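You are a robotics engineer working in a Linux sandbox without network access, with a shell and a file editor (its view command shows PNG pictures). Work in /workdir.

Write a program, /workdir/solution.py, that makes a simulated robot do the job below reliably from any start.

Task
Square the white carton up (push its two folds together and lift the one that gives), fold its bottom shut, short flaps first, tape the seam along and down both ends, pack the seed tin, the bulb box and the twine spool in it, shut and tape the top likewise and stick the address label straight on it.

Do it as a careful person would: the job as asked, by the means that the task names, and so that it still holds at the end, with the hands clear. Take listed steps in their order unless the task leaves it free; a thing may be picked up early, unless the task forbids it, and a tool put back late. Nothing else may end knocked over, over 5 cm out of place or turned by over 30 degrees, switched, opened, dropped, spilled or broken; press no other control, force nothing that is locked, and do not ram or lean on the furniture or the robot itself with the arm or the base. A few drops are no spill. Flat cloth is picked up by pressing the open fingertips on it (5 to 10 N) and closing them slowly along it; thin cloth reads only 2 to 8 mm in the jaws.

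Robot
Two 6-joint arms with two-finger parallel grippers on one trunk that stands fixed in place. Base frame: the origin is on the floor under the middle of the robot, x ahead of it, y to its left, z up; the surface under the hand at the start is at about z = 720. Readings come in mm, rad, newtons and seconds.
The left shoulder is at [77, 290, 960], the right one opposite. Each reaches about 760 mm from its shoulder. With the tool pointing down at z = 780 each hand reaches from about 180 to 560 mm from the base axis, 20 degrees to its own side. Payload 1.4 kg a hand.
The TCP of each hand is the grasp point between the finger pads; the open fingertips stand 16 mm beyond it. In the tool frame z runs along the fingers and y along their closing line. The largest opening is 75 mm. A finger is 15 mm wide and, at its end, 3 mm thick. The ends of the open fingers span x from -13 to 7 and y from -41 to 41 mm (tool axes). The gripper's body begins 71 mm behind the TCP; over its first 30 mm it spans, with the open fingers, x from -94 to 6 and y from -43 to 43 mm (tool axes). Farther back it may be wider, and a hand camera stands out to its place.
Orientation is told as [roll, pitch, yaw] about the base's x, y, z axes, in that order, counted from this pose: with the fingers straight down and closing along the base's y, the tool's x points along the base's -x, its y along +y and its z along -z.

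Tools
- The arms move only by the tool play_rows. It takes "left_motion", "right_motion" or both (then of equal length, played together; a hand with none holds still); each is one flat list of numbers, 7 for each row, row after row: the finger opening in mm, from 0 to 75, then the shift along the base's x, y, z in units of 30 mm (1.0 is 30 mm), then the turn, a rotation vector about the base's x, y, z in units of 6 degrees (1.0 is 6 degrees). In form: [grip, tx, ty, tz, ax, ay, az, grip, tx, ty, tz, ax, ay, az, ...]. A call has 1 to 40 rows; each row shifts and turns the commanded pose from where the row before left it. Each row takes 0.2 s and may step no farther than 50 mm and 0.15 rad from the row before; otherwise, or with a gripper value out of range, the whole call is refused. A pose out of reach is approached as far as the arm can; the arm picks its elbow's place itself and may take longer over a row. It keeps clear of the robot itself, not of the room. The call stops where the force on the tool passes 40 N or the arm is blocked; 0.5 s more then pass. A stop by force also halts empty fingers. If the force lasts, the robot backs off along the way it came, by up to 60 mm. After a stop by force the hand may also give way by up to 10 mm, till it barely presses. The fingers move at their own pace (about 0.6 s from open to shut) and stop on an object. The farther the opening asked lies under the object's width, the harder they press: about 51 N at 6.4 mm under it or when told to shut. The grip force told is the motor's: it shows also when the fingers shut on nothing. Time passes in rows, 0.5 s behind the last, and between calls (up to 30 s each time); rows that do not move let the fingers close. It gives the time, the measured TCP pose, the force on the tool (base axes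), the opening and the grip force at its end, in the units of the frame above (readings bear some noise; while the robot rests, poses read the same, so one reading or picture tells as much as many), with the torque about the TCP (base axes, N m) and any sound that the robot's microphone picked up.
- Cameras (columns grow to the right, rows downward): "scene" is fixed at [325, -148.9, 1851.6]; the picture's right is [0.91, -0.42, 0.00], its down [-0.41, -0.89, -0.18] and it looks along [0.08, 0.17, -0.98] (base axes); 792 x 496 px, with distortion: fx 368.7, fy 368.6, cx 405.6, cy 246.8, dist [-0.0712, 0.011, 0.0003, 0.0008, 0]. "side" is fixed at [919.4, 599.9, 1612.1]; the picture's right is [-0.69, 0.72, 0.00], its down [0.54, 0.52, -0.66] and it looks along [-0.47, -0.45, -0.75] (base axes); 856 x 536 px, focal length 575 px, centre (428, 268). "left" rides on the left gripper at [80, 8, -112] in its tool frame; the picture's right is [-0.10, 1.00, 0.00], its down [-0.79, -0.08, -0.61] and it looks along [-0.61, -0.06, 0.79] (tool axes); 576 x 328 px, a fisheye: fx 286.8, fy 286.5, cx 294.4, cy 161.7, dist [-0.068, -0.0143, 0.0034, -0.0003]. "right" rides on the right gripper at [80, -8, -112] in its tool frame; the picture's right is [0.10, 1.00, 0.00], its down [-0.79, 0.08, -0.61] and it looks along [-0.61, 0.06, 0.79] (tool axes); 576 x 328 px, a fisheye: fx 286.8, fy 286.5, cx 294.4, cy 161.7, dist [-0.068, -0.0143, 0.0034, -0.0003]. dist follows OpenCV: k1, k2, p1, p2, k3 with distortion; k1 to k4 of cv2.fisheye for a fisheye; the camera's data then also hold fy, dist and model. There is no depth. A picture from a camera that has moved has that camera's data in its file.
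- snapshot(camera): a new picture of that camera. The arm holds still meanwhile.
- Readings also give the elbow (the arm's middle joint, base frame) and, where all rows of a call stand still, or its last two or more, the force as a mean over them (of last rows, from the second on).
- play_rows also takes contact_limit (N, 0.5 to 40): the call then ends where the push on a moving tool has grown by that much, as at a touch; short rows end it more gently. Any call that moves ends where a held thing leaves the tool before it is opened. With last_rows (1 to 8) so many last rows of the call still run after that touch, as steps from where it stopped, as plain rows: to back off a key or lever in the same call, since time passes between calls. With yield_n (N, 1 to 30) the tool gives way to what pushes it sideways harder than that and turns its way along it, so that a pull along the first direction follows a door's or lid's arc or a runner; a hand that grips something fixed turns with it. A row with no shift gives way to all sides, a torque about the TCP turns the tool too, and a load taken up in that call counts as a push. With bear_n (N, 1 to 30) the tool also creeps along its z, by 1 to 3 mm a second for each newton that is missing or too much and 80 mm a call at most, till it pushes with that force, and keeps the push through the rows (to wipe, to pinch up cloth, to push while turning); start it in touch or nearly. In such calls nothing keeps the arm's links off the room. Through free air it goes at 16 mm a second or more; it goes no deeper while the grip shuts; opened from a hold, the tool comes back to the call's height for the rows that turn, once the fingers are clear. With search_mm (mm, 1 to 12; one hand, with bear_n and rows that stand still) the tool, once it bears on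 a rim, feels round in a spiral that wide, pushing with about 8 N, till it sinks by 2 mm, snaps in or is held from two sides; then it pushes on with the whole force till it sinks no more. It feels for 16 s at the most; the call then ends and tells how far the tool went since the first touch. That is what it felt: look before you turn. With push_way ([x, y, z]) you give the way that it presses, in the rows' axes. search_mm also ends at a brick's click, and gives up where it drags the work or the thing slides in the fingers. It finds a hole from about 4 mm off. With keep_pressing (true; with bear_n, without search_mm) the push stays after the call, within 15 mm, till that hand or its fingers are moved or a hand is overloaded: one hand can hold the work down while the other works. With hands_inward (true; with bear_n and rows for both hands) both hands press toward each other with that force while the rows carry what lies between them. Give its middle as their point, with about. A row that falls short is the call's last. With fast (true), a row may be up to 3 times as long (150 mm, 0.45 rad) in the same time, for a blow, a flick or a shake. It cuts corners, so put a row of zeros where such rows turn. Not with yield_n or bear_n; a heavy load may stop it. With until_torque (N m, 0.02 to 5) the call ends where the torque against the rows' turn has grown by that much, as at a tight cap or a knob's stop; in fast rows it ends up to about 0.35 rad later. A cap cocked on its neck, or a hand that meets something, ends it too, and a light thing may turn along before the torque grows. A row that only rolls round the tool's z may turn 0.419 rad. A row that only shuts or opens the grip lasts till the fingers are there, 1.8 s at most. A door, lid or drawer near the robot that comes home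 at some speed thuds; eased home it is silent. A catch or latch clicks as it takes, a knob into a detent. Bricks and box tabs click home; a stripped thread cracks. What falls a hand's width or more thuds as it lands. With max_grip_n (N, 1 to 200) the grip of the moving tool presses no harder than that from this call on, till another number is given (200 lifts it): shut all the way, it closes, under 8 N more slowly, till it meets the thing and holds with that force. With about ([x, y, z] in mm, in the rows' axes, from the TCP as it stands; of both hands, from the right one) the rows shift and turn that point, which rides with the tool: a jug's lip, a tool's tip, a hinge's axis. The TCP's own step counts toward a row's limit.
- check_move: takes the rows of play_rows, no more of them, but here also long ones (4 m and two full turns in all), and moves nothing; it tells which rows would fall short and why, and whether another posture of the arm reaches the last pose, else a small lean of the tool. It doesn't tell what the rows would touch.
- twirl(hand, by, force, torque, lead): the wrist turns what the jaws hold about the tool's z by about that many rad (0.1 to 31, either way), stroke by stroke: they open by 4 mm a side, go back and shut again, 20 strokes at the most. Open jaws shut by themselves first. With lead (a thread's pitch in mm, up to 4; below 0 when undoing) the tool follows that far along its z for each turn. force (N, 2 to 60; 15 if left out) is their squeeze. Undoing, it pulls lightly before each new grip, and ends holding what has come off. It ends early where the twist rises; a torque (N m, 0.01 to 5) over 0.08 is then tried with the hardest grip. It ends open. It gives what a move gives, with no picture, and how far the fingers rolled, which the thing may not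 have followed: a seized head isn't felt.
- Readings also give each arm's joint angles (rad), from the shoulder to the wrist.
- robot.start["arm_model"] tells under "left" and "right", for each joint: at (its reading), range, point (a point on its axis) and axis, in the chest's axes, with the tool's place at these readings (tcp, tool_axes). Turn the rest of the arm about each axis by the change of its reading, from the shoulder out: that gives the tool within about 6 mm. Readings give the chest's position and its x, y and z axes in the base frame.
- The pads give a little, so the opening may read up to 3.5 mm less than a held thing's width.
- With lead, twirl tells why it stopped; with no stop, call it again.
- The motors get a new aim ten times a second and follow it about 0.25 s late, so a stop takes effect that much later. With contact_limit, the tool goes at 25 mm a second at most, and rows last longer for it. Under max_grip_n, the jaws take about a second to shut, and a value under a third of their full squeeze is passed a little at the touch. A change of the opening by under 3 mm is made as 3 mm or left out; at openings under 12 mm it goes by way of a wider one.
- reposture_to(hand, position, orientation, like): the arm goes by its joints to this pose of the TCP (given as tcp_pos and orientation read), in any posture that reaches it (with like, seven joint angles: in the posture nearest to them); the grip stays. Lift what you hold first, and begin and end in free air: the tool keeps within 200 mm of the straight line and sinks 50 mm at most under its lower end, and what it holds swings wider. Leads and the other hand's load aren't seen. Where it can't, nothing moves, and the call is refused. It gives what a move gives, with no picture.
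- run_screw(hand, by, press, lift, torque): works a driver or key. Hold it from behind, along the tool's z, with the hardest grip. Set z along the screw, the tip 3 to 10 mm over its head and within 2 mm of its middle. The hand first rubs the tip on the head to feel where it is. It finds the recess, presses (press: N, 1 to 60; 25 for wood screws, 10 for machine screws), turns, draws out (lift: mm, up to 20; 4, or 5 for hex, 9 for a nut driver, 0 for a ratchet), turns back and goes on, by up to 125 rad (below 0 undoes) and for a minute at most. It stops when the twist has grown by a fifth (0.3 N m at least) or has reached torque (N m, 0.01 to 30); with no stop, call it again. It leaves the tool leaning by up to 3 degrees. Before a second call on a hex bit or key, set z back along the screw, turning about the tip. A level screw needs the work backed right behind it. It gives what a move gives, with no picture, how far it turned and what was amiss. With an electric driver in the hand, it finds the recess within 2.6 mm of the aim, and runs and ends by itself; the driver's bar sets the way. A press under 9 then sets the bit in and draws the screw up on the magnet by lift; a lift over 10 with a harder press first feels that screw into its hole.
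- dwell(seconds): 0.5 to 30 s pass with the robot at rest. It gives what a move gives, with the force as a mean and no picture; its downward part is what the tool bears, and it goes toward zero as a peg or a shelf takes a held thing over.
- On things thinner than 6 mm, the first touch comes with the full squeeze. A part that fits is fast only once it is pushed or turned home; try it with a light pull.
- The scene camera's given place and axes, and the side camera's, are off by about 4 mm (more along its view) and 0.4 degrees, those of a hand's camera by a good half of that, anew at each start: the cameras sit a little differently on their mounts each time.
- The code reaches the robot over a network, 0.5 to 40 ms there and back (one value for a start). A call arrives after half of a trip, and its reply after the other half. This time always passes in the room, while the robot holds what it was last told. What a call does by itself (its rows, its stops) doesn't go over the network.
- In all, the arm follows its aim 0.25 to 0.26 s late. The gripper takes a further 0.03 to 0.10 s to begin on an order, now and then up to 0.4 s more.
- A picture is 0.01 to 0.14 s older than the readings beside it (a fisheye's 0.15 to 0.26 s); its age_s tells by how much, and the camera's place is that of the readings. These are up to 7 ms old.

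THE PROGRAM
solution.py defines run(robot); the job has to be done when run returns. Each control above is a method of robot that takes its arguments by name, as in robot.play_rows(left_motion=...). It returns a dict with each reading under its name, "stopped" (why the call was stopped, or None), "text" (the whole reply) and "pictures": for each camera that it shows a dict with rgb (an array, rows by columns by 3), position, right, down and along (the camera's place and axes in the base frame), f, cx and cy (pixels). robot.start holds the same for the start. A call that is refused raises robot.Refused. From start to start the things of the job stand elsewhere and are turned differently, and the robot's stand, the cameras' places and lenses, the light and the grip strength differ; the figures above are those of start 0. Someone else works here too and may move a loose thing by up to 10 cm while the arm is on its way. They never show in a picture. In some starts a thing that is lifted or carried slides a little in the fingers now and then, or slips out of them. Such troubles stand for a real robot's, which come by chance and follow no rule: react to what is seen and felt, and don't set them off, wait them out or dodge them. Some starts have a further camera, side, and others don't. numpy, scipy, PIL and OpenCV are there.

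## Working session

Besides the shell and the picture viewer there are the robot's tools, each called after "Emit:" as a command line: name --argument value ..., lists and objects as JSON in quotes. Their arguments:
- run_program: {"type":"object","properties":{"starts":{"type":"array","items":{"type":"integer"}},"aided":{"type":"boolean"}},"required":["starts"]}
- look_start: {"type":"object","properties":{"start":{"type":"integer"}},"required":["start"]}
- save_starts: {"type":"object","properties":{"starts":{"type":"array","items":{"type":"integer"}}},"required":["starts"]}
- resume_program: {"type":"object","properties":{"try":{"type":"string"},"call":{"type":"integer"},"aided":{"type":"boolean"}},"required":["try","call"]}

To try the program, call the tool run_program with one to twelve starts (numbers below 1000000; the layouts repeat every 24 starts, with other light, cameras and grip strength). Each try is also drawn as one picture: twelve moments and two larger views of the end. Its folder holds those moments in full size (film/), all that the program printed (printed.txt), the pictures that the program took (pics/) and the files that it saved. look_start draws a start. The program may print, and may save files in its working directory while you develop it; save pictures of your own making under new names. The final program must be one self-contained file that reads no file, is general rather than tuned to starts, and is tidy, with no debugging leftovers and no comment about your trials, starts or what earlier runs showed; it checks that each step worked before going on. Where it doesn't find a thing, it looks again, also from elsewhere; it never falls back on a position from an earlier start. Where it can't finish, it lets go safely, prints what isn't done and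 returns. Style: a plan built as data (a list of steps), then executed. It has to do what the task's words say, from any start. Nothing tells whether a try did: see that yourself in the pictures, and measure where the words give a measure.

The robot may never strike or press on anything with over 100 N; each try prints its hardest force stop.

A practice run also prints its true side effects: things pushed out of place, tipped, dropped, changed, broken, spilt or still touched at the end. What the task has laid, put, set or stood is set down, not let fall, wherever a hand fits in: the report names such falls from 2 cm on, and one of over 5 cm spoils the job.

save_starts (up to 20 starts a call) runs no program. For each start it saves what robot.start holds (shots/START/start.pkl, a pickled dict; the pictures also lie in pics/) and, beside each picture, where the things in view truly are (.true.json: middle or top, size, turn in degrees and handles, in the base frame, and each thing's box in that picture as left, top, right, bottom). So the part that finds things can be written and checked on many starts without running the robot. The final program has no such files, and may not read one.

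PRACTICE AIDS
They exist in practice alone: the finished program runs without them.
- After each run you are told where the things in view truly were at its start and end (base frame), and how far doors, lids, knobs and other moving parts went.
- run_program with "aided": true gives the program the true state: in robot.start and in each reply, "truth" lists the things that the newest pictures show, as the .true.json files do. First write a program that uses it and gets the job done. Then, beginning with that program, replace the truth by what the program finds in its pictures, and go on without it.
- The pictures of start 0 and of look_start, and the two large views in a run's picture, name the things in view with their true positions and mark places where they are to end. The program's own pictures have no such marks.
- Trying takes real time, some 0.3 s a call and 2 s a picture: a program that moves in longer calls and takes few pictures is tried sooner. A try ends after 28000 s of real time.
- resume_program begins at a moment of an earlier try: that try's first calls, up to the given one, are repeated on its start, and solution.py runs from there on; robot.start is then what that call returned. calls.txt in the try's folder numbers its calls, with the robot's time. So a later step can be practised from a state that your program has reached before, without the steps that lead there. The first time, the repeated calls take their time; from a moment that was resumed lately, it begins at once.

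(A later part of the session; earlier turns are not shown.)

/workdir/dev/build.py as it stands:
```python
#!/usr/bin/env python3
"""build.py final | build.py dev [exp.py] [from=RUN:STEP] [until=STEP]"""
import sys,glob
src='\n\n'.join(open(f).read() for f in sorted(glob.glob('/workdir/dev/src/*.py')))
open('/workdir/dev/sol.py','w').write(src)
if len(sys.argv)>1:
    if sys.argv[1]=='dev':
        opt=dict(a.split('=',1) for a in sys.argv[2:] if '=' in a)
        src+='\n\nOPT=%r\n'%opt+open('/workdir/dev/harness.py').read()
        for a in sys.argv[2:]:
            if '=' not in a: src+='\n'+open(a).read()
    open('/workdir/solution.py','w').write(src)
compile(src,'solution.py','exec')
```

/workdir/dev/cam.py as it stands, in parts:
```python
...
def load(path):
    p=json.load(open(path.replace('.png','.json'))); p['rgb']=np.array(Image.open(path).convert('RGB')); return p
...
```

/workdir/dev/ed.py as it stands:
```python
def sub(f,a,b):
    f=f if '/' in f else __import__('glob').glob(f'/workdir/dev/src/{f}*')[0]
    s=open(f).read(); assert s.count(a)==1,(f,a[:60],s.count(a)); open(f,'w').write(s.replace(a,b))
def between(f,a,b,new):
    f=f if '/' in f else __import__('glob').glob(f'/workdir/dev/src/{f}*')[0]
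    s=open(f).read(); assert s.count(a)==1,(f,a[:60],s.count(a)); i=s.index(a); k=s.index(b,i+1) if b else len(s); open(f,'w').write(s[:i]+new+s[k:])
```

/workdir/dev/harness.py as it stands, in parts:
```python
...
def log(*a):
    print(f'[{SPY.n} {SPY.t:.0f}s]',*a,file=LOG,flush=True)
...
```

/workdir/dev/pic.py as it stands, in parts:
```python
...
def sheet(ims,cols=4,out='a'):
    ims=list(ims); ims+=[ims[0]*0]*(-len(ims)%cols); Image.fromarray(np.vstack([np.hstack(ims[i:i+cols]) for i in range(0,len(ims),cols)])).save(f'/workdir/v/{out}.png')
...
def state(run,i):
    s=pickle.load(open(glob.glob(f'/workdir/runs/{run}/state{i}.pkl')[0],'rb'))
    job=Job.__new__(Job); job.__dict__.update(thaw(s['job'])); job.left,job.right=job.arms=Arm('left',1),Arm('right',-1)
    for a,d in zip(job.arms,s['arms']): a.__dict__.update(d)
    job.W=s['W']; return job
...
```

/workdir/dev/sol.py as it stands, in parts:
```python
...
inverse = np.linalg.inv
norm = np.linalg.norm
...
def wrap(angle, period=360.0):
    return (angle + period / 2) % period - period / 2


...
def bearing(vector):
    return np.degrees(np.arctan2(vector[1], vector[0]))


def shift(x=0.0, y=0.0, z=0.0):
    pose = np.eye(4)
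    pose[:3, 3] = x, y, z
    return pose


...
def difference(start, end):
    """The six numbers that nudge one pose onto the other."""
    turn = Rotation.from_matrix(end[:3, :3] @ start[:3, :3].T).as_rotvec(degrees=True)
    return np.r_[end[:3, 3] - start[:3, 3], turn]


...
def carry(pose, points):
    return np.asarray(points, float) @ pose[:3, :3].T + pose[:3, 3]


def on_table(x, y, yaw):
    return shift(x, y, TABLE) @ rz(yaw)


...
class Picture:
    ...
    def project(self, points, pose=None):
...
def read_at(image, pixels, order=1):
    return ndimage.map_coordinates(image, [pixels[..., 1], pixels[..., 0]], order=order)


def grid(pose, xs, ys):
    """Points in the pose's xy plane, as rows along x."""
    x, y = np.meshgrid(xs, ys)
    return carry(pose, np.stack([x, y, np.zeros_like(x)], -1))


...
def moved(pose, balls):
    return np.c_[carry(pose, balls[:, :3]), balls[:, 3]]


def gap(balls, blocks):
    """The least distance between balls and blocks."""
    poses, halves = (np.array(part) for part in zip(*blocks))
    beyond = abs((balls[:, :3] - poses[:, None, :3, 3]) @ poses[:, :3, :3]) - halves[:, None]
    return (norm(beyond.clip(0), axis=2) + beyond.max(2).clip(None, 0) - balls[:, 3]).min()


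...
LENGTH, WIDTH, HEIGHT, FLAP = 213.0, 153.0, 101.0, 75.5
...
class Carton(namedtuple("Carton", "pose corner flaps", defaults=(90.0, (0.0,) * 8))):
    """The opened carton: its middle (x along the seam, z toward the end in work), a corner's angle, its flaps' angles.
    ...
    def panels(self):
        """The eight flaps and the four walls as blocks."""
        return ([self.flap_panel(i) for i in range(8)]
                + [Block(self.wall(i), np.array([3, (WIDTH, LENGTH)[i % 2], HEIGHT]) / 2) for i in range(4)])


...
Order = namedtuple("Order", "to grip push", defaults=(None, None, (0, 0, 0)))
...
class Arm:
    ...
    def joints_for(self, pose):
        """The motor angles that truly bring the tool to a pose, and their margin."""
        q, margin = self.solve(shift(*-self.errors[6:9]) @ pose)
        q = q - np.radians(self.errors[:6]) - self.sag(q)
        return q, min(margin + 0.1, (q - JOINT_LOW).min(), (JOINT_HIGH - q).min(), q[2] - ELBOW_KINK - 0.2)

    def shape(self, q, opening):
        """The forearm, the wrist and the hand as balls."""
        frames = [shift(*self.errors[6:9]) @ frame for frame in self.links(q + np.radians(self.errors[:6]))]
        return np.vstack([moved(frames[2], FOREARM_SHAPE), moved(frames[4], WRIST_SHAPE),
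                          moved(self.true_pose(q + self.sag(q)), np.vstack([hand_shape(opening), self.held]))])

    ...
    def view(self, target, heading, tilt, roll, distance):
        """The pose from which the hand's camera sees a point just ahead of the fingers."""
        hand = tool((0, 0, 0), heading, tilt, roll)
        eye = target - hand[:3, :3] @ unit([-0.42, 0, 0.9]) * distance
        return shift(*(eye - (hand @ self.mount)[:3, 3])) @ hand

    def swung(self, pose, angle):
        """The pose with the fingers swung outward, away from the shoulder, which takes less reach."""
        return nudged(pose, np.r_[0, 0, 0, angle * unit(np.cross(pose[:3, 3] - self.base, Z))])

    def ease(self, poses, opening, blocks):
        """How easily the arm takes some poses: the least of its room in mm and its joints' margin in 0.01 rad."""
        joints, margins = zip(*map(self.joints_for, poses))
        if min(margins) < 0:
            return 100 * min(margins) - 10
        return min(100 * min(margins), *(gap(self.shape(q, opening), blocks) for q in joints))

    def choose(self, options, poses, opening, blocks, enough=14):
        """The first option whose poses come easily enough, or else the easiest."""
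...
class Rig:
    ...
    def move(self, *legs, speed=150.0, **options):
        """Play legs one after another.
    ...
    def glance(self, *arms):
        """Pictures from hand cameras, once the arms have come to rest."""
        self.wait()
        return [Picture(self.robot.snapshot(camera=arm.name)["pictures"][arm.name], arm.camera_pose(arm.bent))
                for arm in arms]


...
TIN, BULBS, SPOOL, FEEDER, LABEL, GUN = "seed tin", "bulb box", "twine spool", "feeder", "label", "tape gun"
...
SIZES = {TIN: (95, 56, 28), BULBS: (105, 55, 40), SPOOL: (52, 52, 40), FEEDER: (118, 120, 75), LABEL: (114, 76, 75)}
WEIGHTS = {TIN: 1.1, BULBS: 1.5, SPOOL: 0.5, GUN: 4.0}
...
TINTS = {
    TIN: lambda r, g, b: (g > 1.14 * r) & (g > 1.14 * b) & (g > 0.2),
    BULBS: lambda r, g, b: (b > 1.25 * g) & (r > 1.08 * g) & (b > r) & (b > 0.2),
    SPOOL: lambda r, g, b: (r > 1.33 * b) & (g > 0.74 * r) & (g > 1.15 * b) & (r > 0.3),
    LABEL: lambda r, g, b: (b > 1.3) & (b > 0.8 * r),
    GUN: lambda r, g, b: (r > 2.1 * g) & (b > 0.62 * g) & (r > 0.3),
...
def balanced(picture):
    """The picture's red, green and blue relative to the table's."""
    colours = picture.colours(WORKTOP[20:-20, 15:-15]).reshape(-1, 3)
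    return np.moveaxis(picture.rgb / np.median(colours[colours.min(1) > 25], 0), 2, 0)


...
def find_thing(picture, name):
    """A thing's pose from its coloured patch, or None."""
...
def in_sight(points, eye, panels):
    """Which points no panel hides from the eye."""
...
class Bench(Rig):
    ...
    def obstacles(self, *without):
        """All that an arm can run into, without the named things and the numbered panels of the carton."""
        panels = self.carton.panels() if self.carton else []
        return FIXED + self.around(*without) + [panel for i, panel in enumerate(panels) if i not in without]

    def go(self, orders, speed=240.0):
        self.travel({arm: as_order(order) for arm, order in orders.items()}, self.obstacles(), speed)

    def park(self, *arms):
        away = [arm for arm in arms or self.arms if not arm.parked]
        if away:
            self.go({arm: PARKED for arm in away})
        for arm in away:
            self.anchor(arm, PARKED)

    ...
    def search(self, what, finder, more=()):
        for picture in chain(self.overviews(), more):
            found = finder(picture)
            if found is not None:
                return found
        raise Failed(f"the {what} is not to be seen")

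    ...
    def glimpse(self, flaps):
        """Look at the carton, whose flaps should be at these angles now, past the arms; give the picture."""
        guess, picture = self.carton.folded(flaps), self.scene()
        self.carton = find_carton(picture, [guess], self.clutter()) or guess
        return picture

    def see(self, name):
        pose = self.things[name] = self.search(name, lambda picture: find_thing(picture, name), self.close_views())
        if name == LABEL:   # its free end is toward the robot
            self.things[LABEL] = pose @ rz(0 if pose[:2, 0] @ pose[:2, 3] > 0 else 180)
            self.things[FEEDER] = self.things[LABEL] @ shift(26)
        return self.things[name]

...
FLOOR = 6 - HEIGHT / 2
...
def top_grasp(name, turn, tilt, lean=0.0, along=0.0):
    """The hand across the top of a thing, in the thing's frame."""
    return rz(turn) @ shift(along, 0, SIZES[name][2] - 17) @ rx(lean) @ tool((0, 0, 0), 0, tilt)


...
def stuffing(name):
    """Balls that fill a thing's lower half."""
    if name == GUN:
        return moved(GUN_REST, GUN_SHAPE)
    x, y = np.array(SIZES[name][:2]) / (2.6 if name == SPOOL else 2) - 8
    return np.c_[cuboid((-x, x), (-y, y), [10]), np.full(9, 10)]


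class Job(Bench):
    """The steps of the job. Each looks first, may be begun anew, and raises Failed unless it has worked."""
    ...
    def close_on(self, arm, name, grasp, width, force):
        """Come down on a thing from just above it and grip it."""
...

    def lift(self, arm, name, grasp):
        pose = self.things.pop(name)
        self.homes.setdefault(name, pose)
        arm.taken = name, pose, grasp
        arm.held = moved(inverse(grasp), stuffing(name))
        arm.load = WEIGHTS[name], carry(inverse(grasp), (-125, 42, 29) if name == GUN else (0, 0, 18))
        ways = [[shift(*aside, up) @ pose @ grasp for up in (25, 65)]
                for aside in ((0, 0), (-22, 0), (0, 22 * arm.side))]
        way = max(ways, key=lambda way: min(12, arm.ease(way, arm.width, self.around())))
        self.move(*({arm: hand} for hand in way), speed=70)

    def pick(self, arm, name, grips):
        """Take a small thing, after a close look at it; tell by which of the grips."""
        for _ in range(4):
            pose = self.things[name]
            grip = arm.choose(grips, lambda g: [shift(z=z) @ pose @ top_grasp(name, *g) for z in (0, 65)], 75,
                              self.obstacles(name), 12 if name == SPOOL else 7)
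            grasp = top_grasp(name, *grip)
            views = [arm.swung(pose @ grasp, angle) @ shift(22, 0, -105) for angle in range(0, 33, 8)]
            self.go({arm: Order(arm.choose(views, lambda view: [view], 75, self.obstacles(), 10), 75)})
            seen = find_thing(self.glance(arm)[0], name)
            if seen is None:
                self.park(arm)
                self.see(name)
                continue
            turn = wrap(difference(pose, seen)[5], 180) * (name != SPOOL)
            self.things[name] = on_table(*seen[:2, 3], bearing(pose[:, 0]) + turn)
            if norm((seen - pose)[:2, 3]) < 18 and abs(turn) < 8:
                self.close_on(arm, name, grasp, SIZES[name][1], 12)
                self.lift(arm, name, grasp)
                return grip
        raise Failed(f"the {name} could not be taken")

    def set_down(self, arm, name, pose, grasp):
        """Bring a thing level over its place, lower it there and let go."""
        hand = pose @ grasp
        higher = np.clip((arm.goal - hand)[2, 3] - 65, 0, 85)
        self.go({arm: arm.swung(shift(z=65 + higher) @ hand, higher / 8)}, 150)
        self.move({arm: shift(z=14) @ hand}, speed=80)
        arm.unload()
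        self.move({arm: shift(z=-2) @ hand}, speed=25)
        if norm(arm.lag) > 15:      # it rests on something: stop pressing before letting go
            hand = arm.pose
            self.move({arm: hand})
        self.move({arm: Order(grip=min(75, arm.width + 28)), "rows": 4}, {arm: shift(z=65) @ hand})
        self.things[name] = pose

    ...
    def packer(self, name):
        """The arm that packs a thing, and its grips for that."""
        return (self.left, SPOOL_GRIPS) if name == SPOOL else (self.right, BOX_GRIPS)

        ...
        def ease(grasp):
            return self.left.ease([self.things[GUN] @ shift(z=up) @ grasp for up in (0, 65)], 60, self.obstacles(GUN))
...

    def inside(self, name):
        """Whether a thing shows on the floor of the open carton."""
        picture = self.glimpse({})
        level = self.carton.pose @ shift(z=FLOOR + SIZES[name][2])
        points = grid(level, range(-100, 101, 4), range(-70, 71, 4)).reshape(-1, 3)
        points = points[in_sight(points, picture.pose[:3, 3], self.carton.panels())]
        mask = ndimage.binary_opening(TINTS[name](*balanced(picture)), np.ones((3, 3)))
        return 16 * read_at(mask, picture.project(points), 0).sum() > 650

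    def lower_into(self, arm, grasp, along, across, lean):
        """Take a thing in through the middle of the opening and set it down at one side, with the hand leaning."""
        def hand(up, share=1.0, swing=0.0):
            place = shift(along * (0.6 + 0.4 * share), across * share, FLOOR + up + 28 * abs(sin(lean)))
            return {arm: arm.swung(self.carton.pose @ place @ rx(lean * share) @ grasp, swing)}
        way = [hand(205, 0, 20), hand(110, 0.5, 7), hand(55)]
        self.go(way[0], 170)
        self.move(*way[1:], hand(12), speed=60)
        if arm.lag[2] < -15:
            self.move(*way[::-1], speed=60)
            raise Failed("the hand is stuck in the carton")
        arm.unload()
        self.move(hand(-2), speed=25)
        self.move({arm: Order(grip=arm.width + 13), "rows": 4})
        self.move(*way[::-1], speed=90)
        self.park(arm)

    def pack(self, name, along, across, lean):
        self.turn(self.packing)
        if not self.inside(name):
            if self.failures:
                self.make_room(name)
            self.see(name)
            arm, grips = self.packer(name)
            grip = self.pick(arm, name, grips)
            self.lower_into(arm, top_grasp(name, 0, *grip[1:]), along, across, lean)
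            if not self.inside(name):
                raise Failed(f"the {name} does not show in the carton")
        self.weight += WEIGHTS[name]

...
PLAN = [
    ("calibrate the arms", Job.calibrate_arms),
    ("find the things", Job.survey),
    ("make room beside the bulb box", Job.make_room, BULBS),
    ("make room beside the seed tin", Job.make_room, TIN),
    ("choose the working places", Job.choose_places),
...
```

View /workdir/v/a.png

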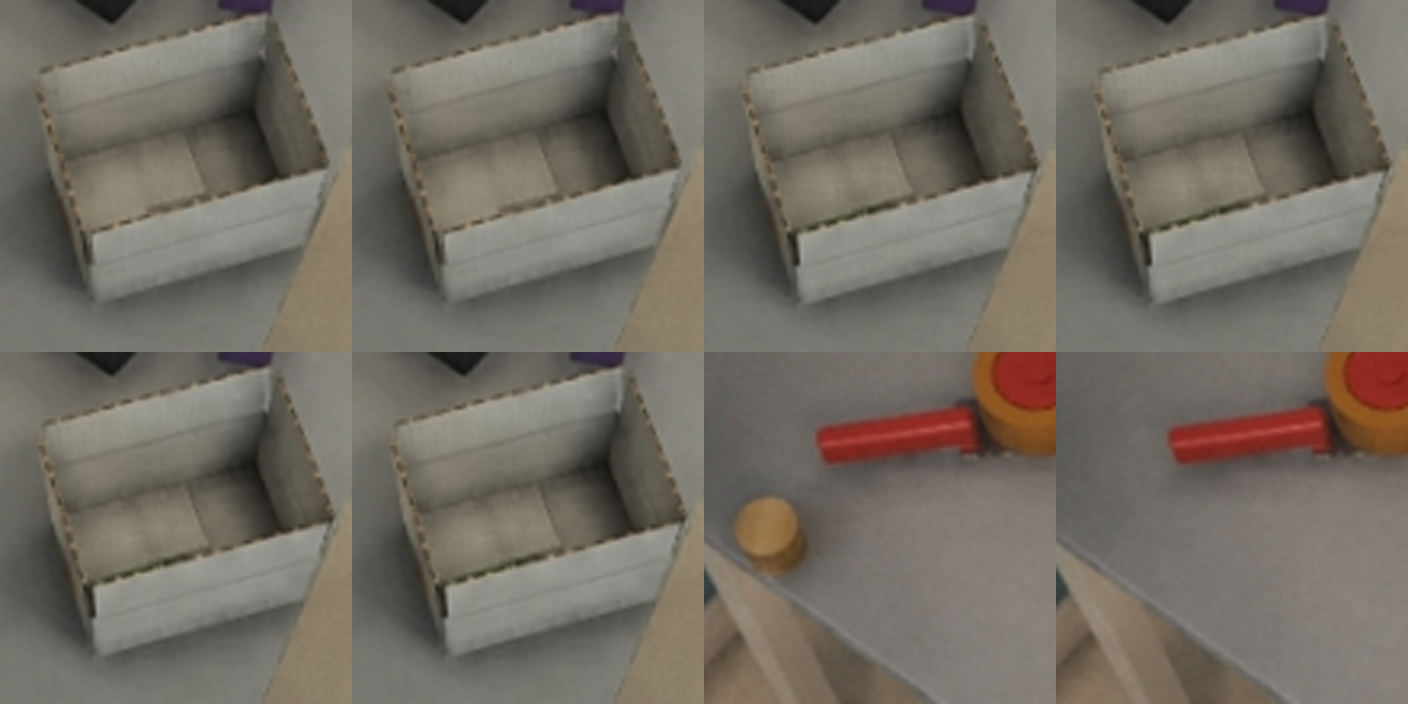

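```bash
cd /workdir/dev && python3 - <<'E'
import json,glob,re,numpy as np
np.set_printoptions(precision=2,suppress=True)
rows={}
for f in glob.glob('/workdir/shots/*/pics/000_scene.json')+glob.glob('/workdir/runs/10[89]*/pics/000_scene.json'):
    s=int(re.search(r'(\d+)/pics',f)[1]); d=json.load(open(f)); rows.setdefault(s%24,{})[s]=(np.round(d['position']).astype(int).tolist(),round(np.degrees(np.arctan2(d['right'][1],d['right'][0]))))
for k in (0,1,2,3,6,14,15,16): print(k,*[f'{s}:{v}' for s,v in sorted(rows[k].items())])
P=np.array([v[0] for r in rows.values() for v in r.values()]); print(P.min(0),P.max(0))
E
python3 - <<'E'
import glob,re,numpy as np
# things that moved without my doing: successive true positions of things never picked
for f in sorted(glob.glob('/workdir/runs/*/log.txt')):
    last={}; step=None; out=[]
    if int(f.split('/')[3][:3])<94: continue
    for l in open(f):
        m=re.search(r'== step (\d+)',l)
        if m: step=int(m[1])
        for n,x,y in re.findall(r'(seed tin|bulb box|twine spool|address label|red tape gun) \[ *(-?\d+)\. +(-?\d+)\.',l):
            p=np.array([int(x),int(y)])
            if n in last and 25<np.linalg.norm(p-last[n][0])<115 and step in (1,2,3,4,5,6): out.append(f'{n[-5:]}@{last[n][1]}-{step}:{last[n][0]}->{p}')
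            last[n]=p,step
    if out: print(f.split('/')[3],*out)
E
```

```text
0 0:([325, -149, 1852], -25) 144:([235, -210, 1836], -50)
1 1:([489, -66, 1910], 86)
2 2:([264, -22, 1984], -54) 146:([3, -216, 2252], -54)
3 3:([315, -359, 1836], -21) 147:([358, -294, 1838], -15)
6 6:([309, 67, 1891], -84) 102:([169, 71, 1866], -96) 150:([851, 48, 1828], 86)
14 14:([212, -20, 1874], -62) 110:([-62, 162, 2173], -95) 158:([288, 423, 1807], -156)
15 15:([21, -289, 2234], -60) 111:([235, -182, 1942], -37) 159:([108, -298, 1884], -54)
16 16:([133, -62, 1859], -92) 112:([158, -328, 1843], -56) 160:([159, -334, 1842], -55)
[-104 -434 1807] [ 851  423 2271]
094_start43 d tin@3-3:[ 426 -222]->[ 421 -322]
096_start100 spool@1-1:[ 0 -3]->[-11 -33]
096_start43 d tin@3-3:[ 426 -222]->[ 423 -321]
097_start104 spool@1-4:[502 512]->[420 439]
097_start115 d tin@3-3:[ 421 -218]->[ 402 -322]
099_start116 d tin@3-3:[ 419 -215]->[ 401 -319]
105_start139 d tin@3-3:[ 419 -218]->[ 403 -320]
105_start140 d tin@3-3:[ 418 -206]->[ 401 -319]
109_start140 d tin@3-3:[ 418 -206]->[ 369 -243] d tin@3-3:[ 369 -243]->[ 400 -319]
109_start144 d tin@3-3:[ 476 -243]->[ 400 -322]
109_start146 b box@2-2:[ 556 -460]->[ 484 -452]
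109_start152 d tin@3-3:[ 457 -274]->[ 473 -246] spool@1-4:[502 512]->[419 440]
109_start158 spool@1-4:[468 534]->[403 460]
```

```bash
cd /workdir/dev && python3 - <<'E'
from ed import *
between('55','    def lift(self, arm, name, grasp):','    def set_down(self','''    def lift(self, arm, name, grasp):
        """Raise a gripped thing where there is room; one that can roll is first taken away from the table's edge."""
        pose = self.things.pop(name)
        self.homes.setdefault(name, pose)
        arm.taken = name, pose, grasp
        arm.held = moved(inverse(grasp), stuffing(name))
        arm.load = WEIGHTS[name], carry(inverse(grasp), (-125, 42, 29) if name == GUN else (0, 0, 18))
        starts = [(0, 0, 25), (-22, 0, 25), (0, 22 * arm.side, 25)]
        if name == SPOOL and pose[0, 3] < 440:
            starts[:0] = [(50, 0, 12), (45, -35, 12), (35, -60, 12), (25, 0, 12)]
        ways = [[shift(x, y, z) @ pose @ grasp for z in (up, 65)] for x, y, up in starts]
        way = max(ways, key=lambda way: min(10, arm.ease(way, arm.width, self.obstacles()[1:])))
        self.move(*({arm: hand} for hand in way), speed=70)

    def pick(self, arm, name, grips):
        """Take a small thing, after a close look at it where that can be had; tell by which of the grips."""
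        for looks in range(5):
            pose = self.things[name]
            grip = arm.choose(grips, lambda g: [shift(z=z) @ pose @ top_grasp(name, *g) for z in (0, 65)], 75,
                              self.obstacles(name), 12 if name == SPOOL else 7)
            grasp = top_grasp(name, *grip)
            views = [arm.swung(pose @ grasp, angle) @ shift(22, 0, -105) for angle in (0, 8, 16, 24, 32, -8)]
            self.go({arm: Order(max(views, key=lambda view: min(10, arm.ease([view], 75, self.obstacles()))), 75)})
            seen = find_thing(self.glance(arm)[0], name) if looks < 3 else pose
            if seen is None or norm((seen - pose)[:2, 3]) > 35:
                self.park(arm)
                self.see(name)
                continue
            turn = wrap(difference(pose, seen)[5], 180) * (name != SPOOL)
            self.things[name] = on_table(*seen[:2, 3], bearing(pose[:, 0]) + turn)
            if norm((seen - pose)[:2, 3]) < 18 and abs(turn) < 8:
                break
        self.close_on(arm, name, grasp, SIZES[name][1], 12)
        self.lift(arm, name, grasp)
        return grip

''')
sub('55','for looks in range(5):','for looks in range(4):')
between('55','    def inside(self, name):','    def lower_into(self','''    def shows_inside(self, picture, name):
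        level = self.carton.pose @ shift(z=FLOOR + SIZES[name][2])
        points = grid(level, range(-100, 101, 4), range(-70, 71, 4)).reshape(-1, 3)
        points = points[in_sight(points, picture.pose[:3, 3], self.carton.panels())]
        mask = ndimage.binary_opening(TINTS[name](*balanced(picture)), np.ones((11, 11) if picture.fisheye else (3, 3)))
        return 16 * read_at(mask, picture.project(points), 0).sum() > 650

    def inside(self, name):
        """Whether a thing lies in the open carton; where a wall may hide it from above, a hand looks in."""
        if self.shows_inside(self.glimpse({}), name):
            return True
        arm, floor = self.packer(name)[0], carry(self.carton.pose, FLOOR * Z)
        views = [arm.view(floor, bearing(floor - arm.base), tilt, 0, distance)
                 for tilt in (-6, 0, 6) for distance in (410, 385)]
        self.go({arm: Order(arm.choose(views, lambda view: [view], 75, self.obstacles(), 16), 75)})
        picture, = self.glance(arm)
        self.park(arm)
        return self.shows_inside(picture, name)

''')
sub('55','''        if not self.inside(name):
            if self.failures:
''','''        if not (self.failures and self.inside(name)):
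            if self.failures:
''')
E
python3 build.py; cat > d52.py <<'E'
from pic import *
for run in ('109_start158','109_start150','109_start152','109_start160','109_start140'):
    try: j=state(run,16)
    except Exception: continue
    j.carton=Carton(j.packing@shift(z=HEIGHT/2),90,(0,)*4+(90,)*4); floor=carry(j.carton.pose,FLOOR*Z)
    for arm in j.arms:
        views=[arm.view(floor,bearing(floor-arm.base),t,0,d) for t in (-6,0,6,12) for d in (410,385,360)]
        print(run,arm.name,[(round(arm.joints_for(v)[1],2).item(),round(gap(arm.shape(arm.joints_for(v)[0],75),j.obstacles()))) for v in views])
E
python3 d52.py
```

```text
109_start158 left [(-0.61, 63), (-0.55, 41), (-0.51, 20), (-0.24, 73), (-0.16, 50), (-0.1, 28), (0.15, 68), (0.2, 44), (0.25, 20), (0.4, 71), (0.46, 46), (0.51, 23)]
109_start158 right [(-0.34, 83), (-0.22, 62), (-0.13, 41), (0.09, 76), (0.16, 55), (0.22, 35), (0.33, 66), (0.4, 44), (0.46, 23), (0.54, 59), (0.6, 35), (0.67, 12)]
109_start152 left [(-0.39, 67), (-0.32, 47), (-0.27, 25), (-0.05, 73), (0.02, 50), (0.08, 28), (0.26, 68), (0.32, 44), (0.38, 20), (0.5, 71), (0.56, 47), (0.61, 23)]
109_start152 right [(-0.32, 84), (-0.21, 62), (-0.12, 41), (0.07, 76), (0.14, 55), (0.2, 35), (0.31, 66), (0.37, 44), (0.43, 23), (0.51, 59), (0.58, 35), (0.64, 12)]
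109_start160 left [(-0.42, 66), (-0.36, 46), (-0.32, 24), (-0.09, 73), (-0.02, 50), (0.04, 28), (0.23, 68), (0.29, 44), (0.34, 20), (0.47, 71), (0.53, 47), (0.58, 23)]
109_start160 right [(-0.42, 76), (-0.37, 57), (-0.32, 38), (-0.06, 76), (0.01, 55), (0.07, 35), (0.22, 66), (0.28, 44), (0.33, 23), (0.44, 59), (0.5, 35), (0.56, 12)]
109_start140 left [(-0.46, 65), (-0.4, 44), (-0.35, 23), (-0.09, 73), (-0.02, 50), (0.04, 28), (0.24, 68), (0.29, 44), (0.35, 20), (0.48, 71), (0.54, 47), (0.59, 23)]
109_start140 right [(-0.33, 84), (-0.2, 62), (-0.11, 41), (0.09, 76), (0.16, 55), (0.22, 35), (0.33, 66), (0.39, 44), (0.45, 23), (0.53, 59), (0.6, 35), (0.66, 12)]
```

```bash
cd /workdir/dev && python3 - <<'E'
from ed import *
sub('55','for tilt in (-6, 0, 6) for distance','for tilt in (0, 6, 12) for distance')
E
cat > exp_in.py <<'E'
def shows_inside(self,picture,name):
    out={}
    for n in (TIN,BULBS,SPOOL):
        level = self.carton.pose @ shift(z=FLOOR + SIZES[n][2])
        points = grid(level, range(-100, 101, 4), range(-70, 71, 4)).reshape(-1, 3)
        points = points[in_sight(points, picture.pose[:3, 3], self.carton.panels())]
        mask = ndimage.binary_opening(TINTS[n](*balanced(picture)), np.ones((11, 11) if picture.fisheye else (3, 3)))
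        out[n]=int(16 * read_at(mask, picture.project(points), 0).sum())
    log('areas','hand' if picture.fisheye else 'scene',out)
    return picture.fisheye and out[name]>650
Job.shows_inside=shows_inside
_pack=Job.pack
def pack(j,name,*a):
    j.turn(j.packing); j.inside(name); _pack(j,name,*a)
for i in (16,17,18): PLAN[i]=(PLAN[i][0],pack,*PLAN[i][2:])
E
python3 build.py dev exp_in.py from=109_start158:16 until=19 retry=3; python3 -c "
import pickle
for r,i in (('109_start158',16),('109_start146',18),('109_start150',3)): print(r,pickle.load(open(f'/workdir/runs/{r}/state{i}.pkl','rb'))['n'])"
```

```text
109_start158 400
109_start146 481
109_start150 66
```

Emit:
resume_program --try "109_start158" --call 400 --aided true

```text
start 158: the program ran to its end; ended at 1208 s after 144 calls; force stops 0; side effects: none; picture: runs/110_start158/film.png
truly, at the start (base frame, mm): white carton middle [491.0, 154.0, 722.0], turned -73.0 degrees; seed tin middle [431.0, -195.0, 734.0], turned -176.0 degrees; white carton inside top [449.0, 141.0, 798.0], turned -73.0 degrees; bulb box middle [476.0, -299.0, 740.0], turned 103.0 degrees; twine spool middle [468.0, 534.0, 740.0], turned 74.0 degrees; address label middle [591.0, -242.0, 795.0], turned -105.0 degrees; white carton back bottom flap middle [449.0, -15.0, 731.0], turned to 0.0 degrees (shut 90.0, open 0.0); white carton right wall middle [543.0, -19.0, 724.0], turned to 2.0 degrees (shut 90.0, open 0.0); white carton back wall middle [534.0, 10.0, 731.0], turned to 178.0 degrees (shut 90.0, open 0.0); white carton front bottom flap middle [406.0, 129.0, 722.0], turned to 0.0 degrees (shut 90.0, open 0.0); white carton left bottom flap middle [401.0, 159.0, 728.0], turned to 0.0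 degrees (shut 90.0, open 0.0); label feeder middle [617.0, -248.0, 757.0], turned -105.0 degrees; white carton right top flap middle [624.0, 6.0, 724.0], turned to -0.0 degrees (shut 90.0, open 0.0); white carton back top flap middle [619.0, 36.0, 731.0], turned to 0.0 degrees (shut 90.0, open 0.0); white carton left wall middle [483.0, 183.0, 728.0], turned to 2.0 degrees (shut 90.0, open 0.0); red tape gun middle [577.0, 402.0, 749.0], turned 6.0 degrees
truly, at the end (base frame, mm): white carton middle [492.0, -80.0, 772.0], turned -140.0 degrees; seed tin middle [451.0, 37.0, 741.0], turned 41.0 degrees; white carton inside top [443.0, -21.0, 728.0], turned -140.0 degrees; bulb box middle [504.0, -27.0, 747.0], turned 38.0 degrees; twine spool middle [419.0, -66.0, 747.0], turned 35.0 degrees; address label middle [591.0, -242.0, 795.0], turned -105.0 degrees
truly, parts that move: white carton back bottom flap turns from 90 (shut) to 0 (open) degrees: 0 at the start, -5 to 90.3 on the way, 90.1 at the end; white carton right wall turns from 90 (shut) to 0 (open) degrees: 2 at the start, 2 to 135 on the way, 89.7 at the end; white carton back wall turns from 90 (shut) to 0 (open) degrees: 178 at the start, 45 to 178 on the way, 90.3 at the end; white carton front bottom flap turns from 90 (shut) to 0 (open) degrees: 0 at the start, -6.8 to 90.3 on the way, 90.1 at the end; white carton left bottom flap turns from 90 (shut) to 0 (open) degrees: 0 at the start, 0 to 114.6 on the way, 89.8 at the end; white carton right top flap turns from 90 (shut) to 0 (open) degrees: -0 at the start, -1.5 to 1.1 on the way, -1.5 at the end; white carton back top flap turns from 90 (shut) to 0 (open) degrees: 0 at the start, -1.2 to 3.2 on the way, -0.2 at the end; white carton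 left wall turns from 90 (shut) to 0 (open) degrees: 2 at the start, 2 to 135 on the way, 89.7 at the end
Trying to pack the twine spool: a finger came down on the twine spool.
```

```bash
cd /workdir/dev; grep -v "^\[[0-9]* [0-9]*s\] carton" ../runs/110_start158/log.txt | cut -c1-200; n=$(grep TROUBLE ../runs/110_start158/log.txt | head -1 | sed 's/\[\([0-9]*\).*/\1/'); awk -v n=$n '$1>=n-14 && $1<=n+25' ../runs/110_start158/trace.txt | cut -c1-120
cat > d53.py <<'E'
from pic import *
fs=sorted(glob.glob('/workdir/runs/110_start158/pics/*t.png'),key=lambda f:int(f.split('/')[-1].split('_')[0]))
print([f.split('/')[-1][:-4] for f in fs][-14:]); ims=[]
for f in fs[-12:]:
    im=load(f).rgb[::-1,::-1][:,108:468].copy(); cv2.putText(im,f.split('/')[-1][:-4],(2,12),0,.42,(255,255,0)); ims.append(im)
sheet(ims,4)
E
python3 d53.py
```

```text
[400 868s] == step 16 pack the seed tin
[412 900s] areas scene {'seed tin': 0, 'bulb box': 0, 'twine spool': 0}
[417 924s] areas hand {'seed tin': 0, 'bulb box': 0, 'twine spool': 0}
[417 924s] inside False bulb box [ 471. -299.  740.] y103.0 seed tin [ 400. -382.  734.] y89.0 twine spool [403. 460. 740.] y136.0
[419 924s] see [ 404. -383.] 88 | seed tin [ 400. -382.  734.] y89.0
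[437 968s] areas scene {'seed tin': 0, 'bulb box': 0, 'twine spool': 0}
[442 983s] areas hand {'seed tin': 3376, 'bulb box': 0, 'twine spool': 0}
[442 983s] inside True bulb box [ 471. -299.  740.] y103.0 seed tin [448.  38. 741.] y41.0 twine spool [403. 460. 740.] y136.0
[443 984s] == step 17 pack the bulb box
[445 984s] areas scene {'seed tin': 0, 'bulb box': 0, 'twine spool': 0}
[450 1005s] areas hand {'seed tin': 3024, 'bulb box': 0, 'twine spool': 0}
[450 1005s] inside False bulb box [ 471. -299.  740.] y103.0 seed tin [448.  38. 741.] y41.0 twine spool [403. 460. 740.] y136.0
[452 1005s] see [ 474. -300.] 103 | bulb box [ 471. -299.  740.] y103.0
[475 1056s] areas scene {'seed tin': 0, 'bulb box': 5056, 'twine spool': 112}
[480 1071s] areas hand {'seed tin': 2000, 'bulb box': 3312, 'twine spool': 0}
[480 1071s] inside True bulb box [501. -27. 747.] y38.0 seed tin [448.  37. 741.] y41.0 twine spool [403. 460. 740.] y136.0
[481 1072s] == step 18 pack the twine spool
[483 1072s] areas scene {'seed tin': 0, 'bulb box': 5104, 'twine spool': 112}
[488 1091s] areas hand {'seed tin': 0, 'bulb box': 352, 'twine spool': 0}
[488 1091s] inside False bulb box [501. -27. 747.] y38.0 seed tin [448.  37. 741.] y41.0 twine spool [403. 460. 740.] y136.0
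[490 1091s] see [403. 459.] -9 | twine spool [403. 460. 740.] y136.0
[500 1109s] TROUBLE a finger came down on the twine spool ['pack:2296', 'pack:2039', 'pick:1397', 'close_on:1360']
[508 1117s] areas scene {'seed tin': 0, 'bulb box': 5104, 'twine spool': 112}
[513 1136s] areas hand {'seed tin': 0, 'bulb box': 320, 'twine spool': 0}
[513 1136s] inside False bulb box [501. -27. 747.] y38.0 seed tin [448.  37. 741.] y41.0 twine spool [442. 492. 740.] y137.0
[515 1136s] areas scene {'seed tin': 0, 'bulb box': 5040, 'twine spool': 112}
[520 1155s] areas hand {'seed tin': 0, 'bulb box': 0, 'twine spool': 0}
[520 1155s] inside False bulb box [501. -27. 747.] y38.0 seed tin [448.  37. 741.] y41.0 twine spool [442. 492. 740.] y137.0
[521 1155s] see [442. 492.] 1 | twine spool [442. 492. 740.] y137.0
[522 1155s] see [442. 492.] 111 | twine spool [442. 492. 740.] y137.0
[538 1193s] areas scene {'seed tin': 0, 'bulb box': 5184, 'twine spool': 2880}
[543 1207s] areas hand {'seed tin': 0, 'bulb box': 320, 'twine spool': 704}
[543 1207s] inside True bulb box [501. -27. 747.] y38.0 seed tin [448.  37. 741.] y41.0 twine spool [415. -66. 747.] y35.0
[544 1208s] == end 19
487 1090s inside 9 l [ 206.  548. 1001.] lag[ 3. -0. -1.] a1 w75
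491 1099s pick 8 l [398. 451. 843.] lag[1. 2. 6.] a1 w75
494 1102s close_on 3 l [409. 459. 771.] lag[-1.  2.  1.] a0 w75
496 1104s close_on 4 l [406. 459. 768.] lag[2. 2. 4.] a1 w75
498 1106s close_on 4 l [409. 461. 771.] lag[-1.  0.  1.] a0 w75
500 1109s close_on 5 l [399. 465. 755.] lag[  1.  -3. -12.] a2 w75
503 1111s recover 8 l [399. 467. 757.] lag[ 0. -1. -2.] a0 w75
504 1113s recover 9 l [415. 465. 821.] lag[-0. -3.  2.] a0 w75
505 1116s recover 13 l [ 209.  548. 1002.] lag[ 0.  0. -2.] a1 w75
509 1130s inside 7 l [356.  39. 938.] lag[-2.  0.  1.] a0 w75
512 1135s inside 9 l [ 205.  547. 1001.] lag[ 3.  1. -1.] a1 w75
516 1149s inside 7 l [356.  40. 939.] lag[-2. -0. -0.] a0 w75
519 1154s inside 9 l [ 205.  547. 1000.] lag[4. 0. 0.] a1 w75
523 1159s pick 8 l [431. 496. 846.] lag[5. 1. 4.] a2 w75
['469_right', '476_right', '494_right', '502_right', '509_right', '532_right', '540_left', '547_left', '565_left', '572_left', '579_left', '595_left']
```

View /workdir/v/a.png

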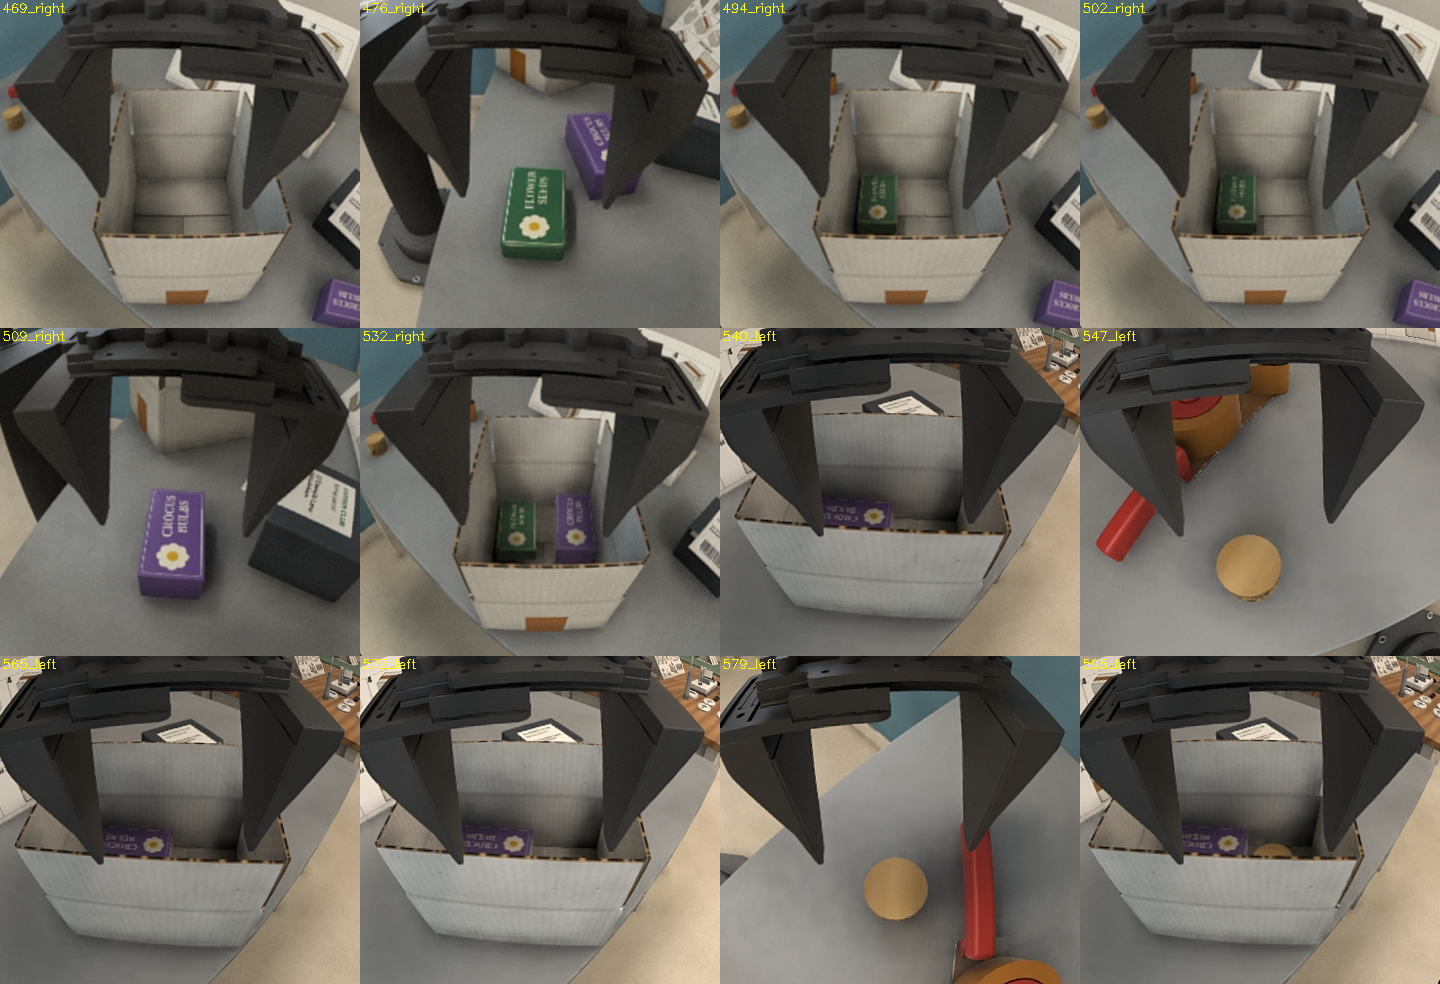

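```bash
cd /workdir/dev; wc -l src/*; grep -n "def " src/55_steps* src/50_job*
```

```text
   107 src/00_head.py
    64 src/10_camera.py
   101 src/15_shapes.py
   408 src/20_arm.py
   134 src/30_flat.py
   150 src/35_things.py
   143 src/40_carton.py
   124 src/50_job.py
   893 src/55_steps.py
  2124 total
src/55_steps.py:9:def pinch(carton, index, angle, along, heading, lean, up=40.0, out=0.0):
src/55_steps.py:14:def short_pinch(carton, arm, lean, out=0.0):
src/55_steps.py:21:def flap_push(carton, index, angle, up, along):
src/55_steps.py:28:def pin(flat, y, z):
src/55_steps.py:32:def hook(flat, angle):
src/55_steps.py:38:def spindle(carton, arm, up, roll, apart=0.0):
src/55_steps.py:45:def holding(carton, turn=48, tilt=75):
src/55_steps.py:50:def top_grasp(name, turn, tilt, lean=0.0, along=0.0):
src/55_steps.py:55:def gun_grasp(along, tilt, turn):
src/55_steps.py:69:def stuffing(name):
src/55_steps.py:80:    def __init__(self, robot):
src/55_steps.py:89:    def recover(self):
src/55_steps.py:106:    def close_on(self, arm, name, grasp, width, force):
src/55_steps.py:118:    def lift(self, arm, name, grasp):
src/55_steps.py:132:    def pick(self, arm, name, grips):
src/55_steps.py:154:    def set_down(self, arm, name, pose, grasp):
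src/55_steps.py:168:    def shift_thing(self, arm, name, keep_free):
src/55_steps.py:181:    def packer(self, name):
src/55_steps.py:185:    def make_room(self, name):
src/55_steps.py:195:    def flat_block(flat, swing=0):
src/55_steps.py:200:    def push_gun(self, tips, blocks):
src/55_steps.py:204:        def way(posture):
src/55_steps.py:211:    def swing_gun(self):
src/55_steps.py:220:    def grip_gun(self, grasp):
src/55_steps.py:224:    def ready_gun(self, wanted=None):
src/55_steps.py:226:        def ease(grasp):
src/55_steps.py:247:    def see_hub(self):
src/55_steps.py:250:    def check_gun(self):
src/55_steps.py:254:    def clear_of_feeder(self, place, height, hands):
src/55_steps.py:259:        def room(pose):
src/55_steps.py:264:    def choose_places(self):
src/55_steps.py:290:    def return_gun(self):
src/55_steps.py:304:    def slide(self, start, end, spots, height, inward, tilt, force, above=70.0):
src/55_steps.py:306:        def hands(part, up=0.0, press=0.0, drag=0.0):
src/55_steps.py:318:    def place_flat(self):
src/55_steps.py:327:            def room(*poses):
src/55_steps.py:339:    def pin_down(self, flat):
src/55_steps.py:361:    def square_up(self):
src/55_steps.py:372:        def behind(back, up):
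src/55_steps.py:375:        def lifted(angle, force):
src/55_steps.py:395:    def grip_short_flaps(self, carton, leans):
src/55_steps.py:404:    def check_flaps(*arms):
src/55_steps.py:408:    def bring(self, poses, leans, speed=55.0):
src/55_steps.py:413:    def release_short_flaps(self, pose, leans):
src/55_steps.py:421:    def stand_up(self):
src/55_steps.py:429:        def tipped(angle, up=6):
src/55_steps.py:444:    def turn(self, place):
src/55_steps.py:454:                def path(arm, lean):
src/55_steps.py:468:    def roll_flap(self, arm, index, grips, peak, rest, out, midway=()):
src/55_steps.py:472:        def hand(grip, angle, out=0.0):
src/55_steps.py:491:    def crease_short_flaps(self):
src/55_steps.py:505:    def press_flaps(self, fingers, peak, rest):
src/55_steps.py:516:        def hands(angle, up=0.0, share=1.0):
src/55_steps.py:539:    def press_short_flaps(self):
src/55_steps.py:542:    def tuck_short_flaps(self):
src/55_steps.py:550:        def near(angle, up=0.0):
src/55_steps.py:554:        def far(angle, reach=56, up=0.0):
src/55_steps.py:576:    def fold_long_flaps(self):
src/55_steps.py:589:    def roller(self, along, up, pitch, push=(0, 0), speed=40.0):
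src/55_steps.py:600:    def roll_on(self, *legs):
src/55_steps.py:605:    def run_out(self):
src/55_steps.py:623:    def first_strip(self):
src/55_steps.py:627:        def astride(angle, force, up=0.0):
src/55_steps.py:643:    def whole_strip(self):
src/55_steps.py:665:    def seam_taped(self, start, share):
src/55_steps.py:669:    def ends_taped(self):
src/55_steps.py:682:    def tape(self):
src/55_steps.py:711:    def slide_carton(self, place, slack=1.0):
src/55_steps.py:722:    def line_up(self):
src/55_steps.py:725:    def turn_over(self):
src/55_steps.py:731:        def hands(up, roll, force=0.0, apart=0.0):
src/55_steps.py:749:    def shows_inside(self, picture, name):
src/55_steps.py:756:    def inside(self, name):
src/55_steps.py:768:    def lower_into(self, arm, grasp, along, across, lean):
src/55_steps.py:770:        def hand(up, share=1.0, swing=0.0):
src/55_steps.py:785:    def pack(self, name, along, across, lean):
src/55_steps.py:800:    def stick_label(self):
src/55_steps.py:807:        def hand(frame, grip, up=0.0):
src/55_steps.py:811:        def dab(along, up, force=0.0):
src/55_steps.py:844:def closing(end):
src/55_steps.py:874:def attempt(job, what, step, *arguments, tries=6):
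src/55_steps.py:887:def run(robot):
src/50_job.py:13:    def __init__(self, robot):
src/50_job.py:19:    def around(self, *without):
src/50_job.py:24:    def obstacles(self, *without):
src/50_job.py:29:    def go(self, orders, speed=240.0):
src/50_job.py:32:    def park(self, *arms):
src/50_job.py:39:    def overviews(self):
src/50_job.py:46:    def close_views(self):
src/50_job.py:58:    def search(self, what, finder, more=()):
src/50_job.py:65:    def see_flat(self):
src/50_job.py:69:    def see_lying(self):
src/50_job.py:74:    def see_carton(self):
src/50_job.py:80:    def glimpse(self, flaps):
src/50_job.py:86:    def see(self, name):
src/50_job.py:93:    def clutter(self):
src/50_job.py:101:    def calibrate_arms(self):
src/50_job.py:122:    def survey(self):
```

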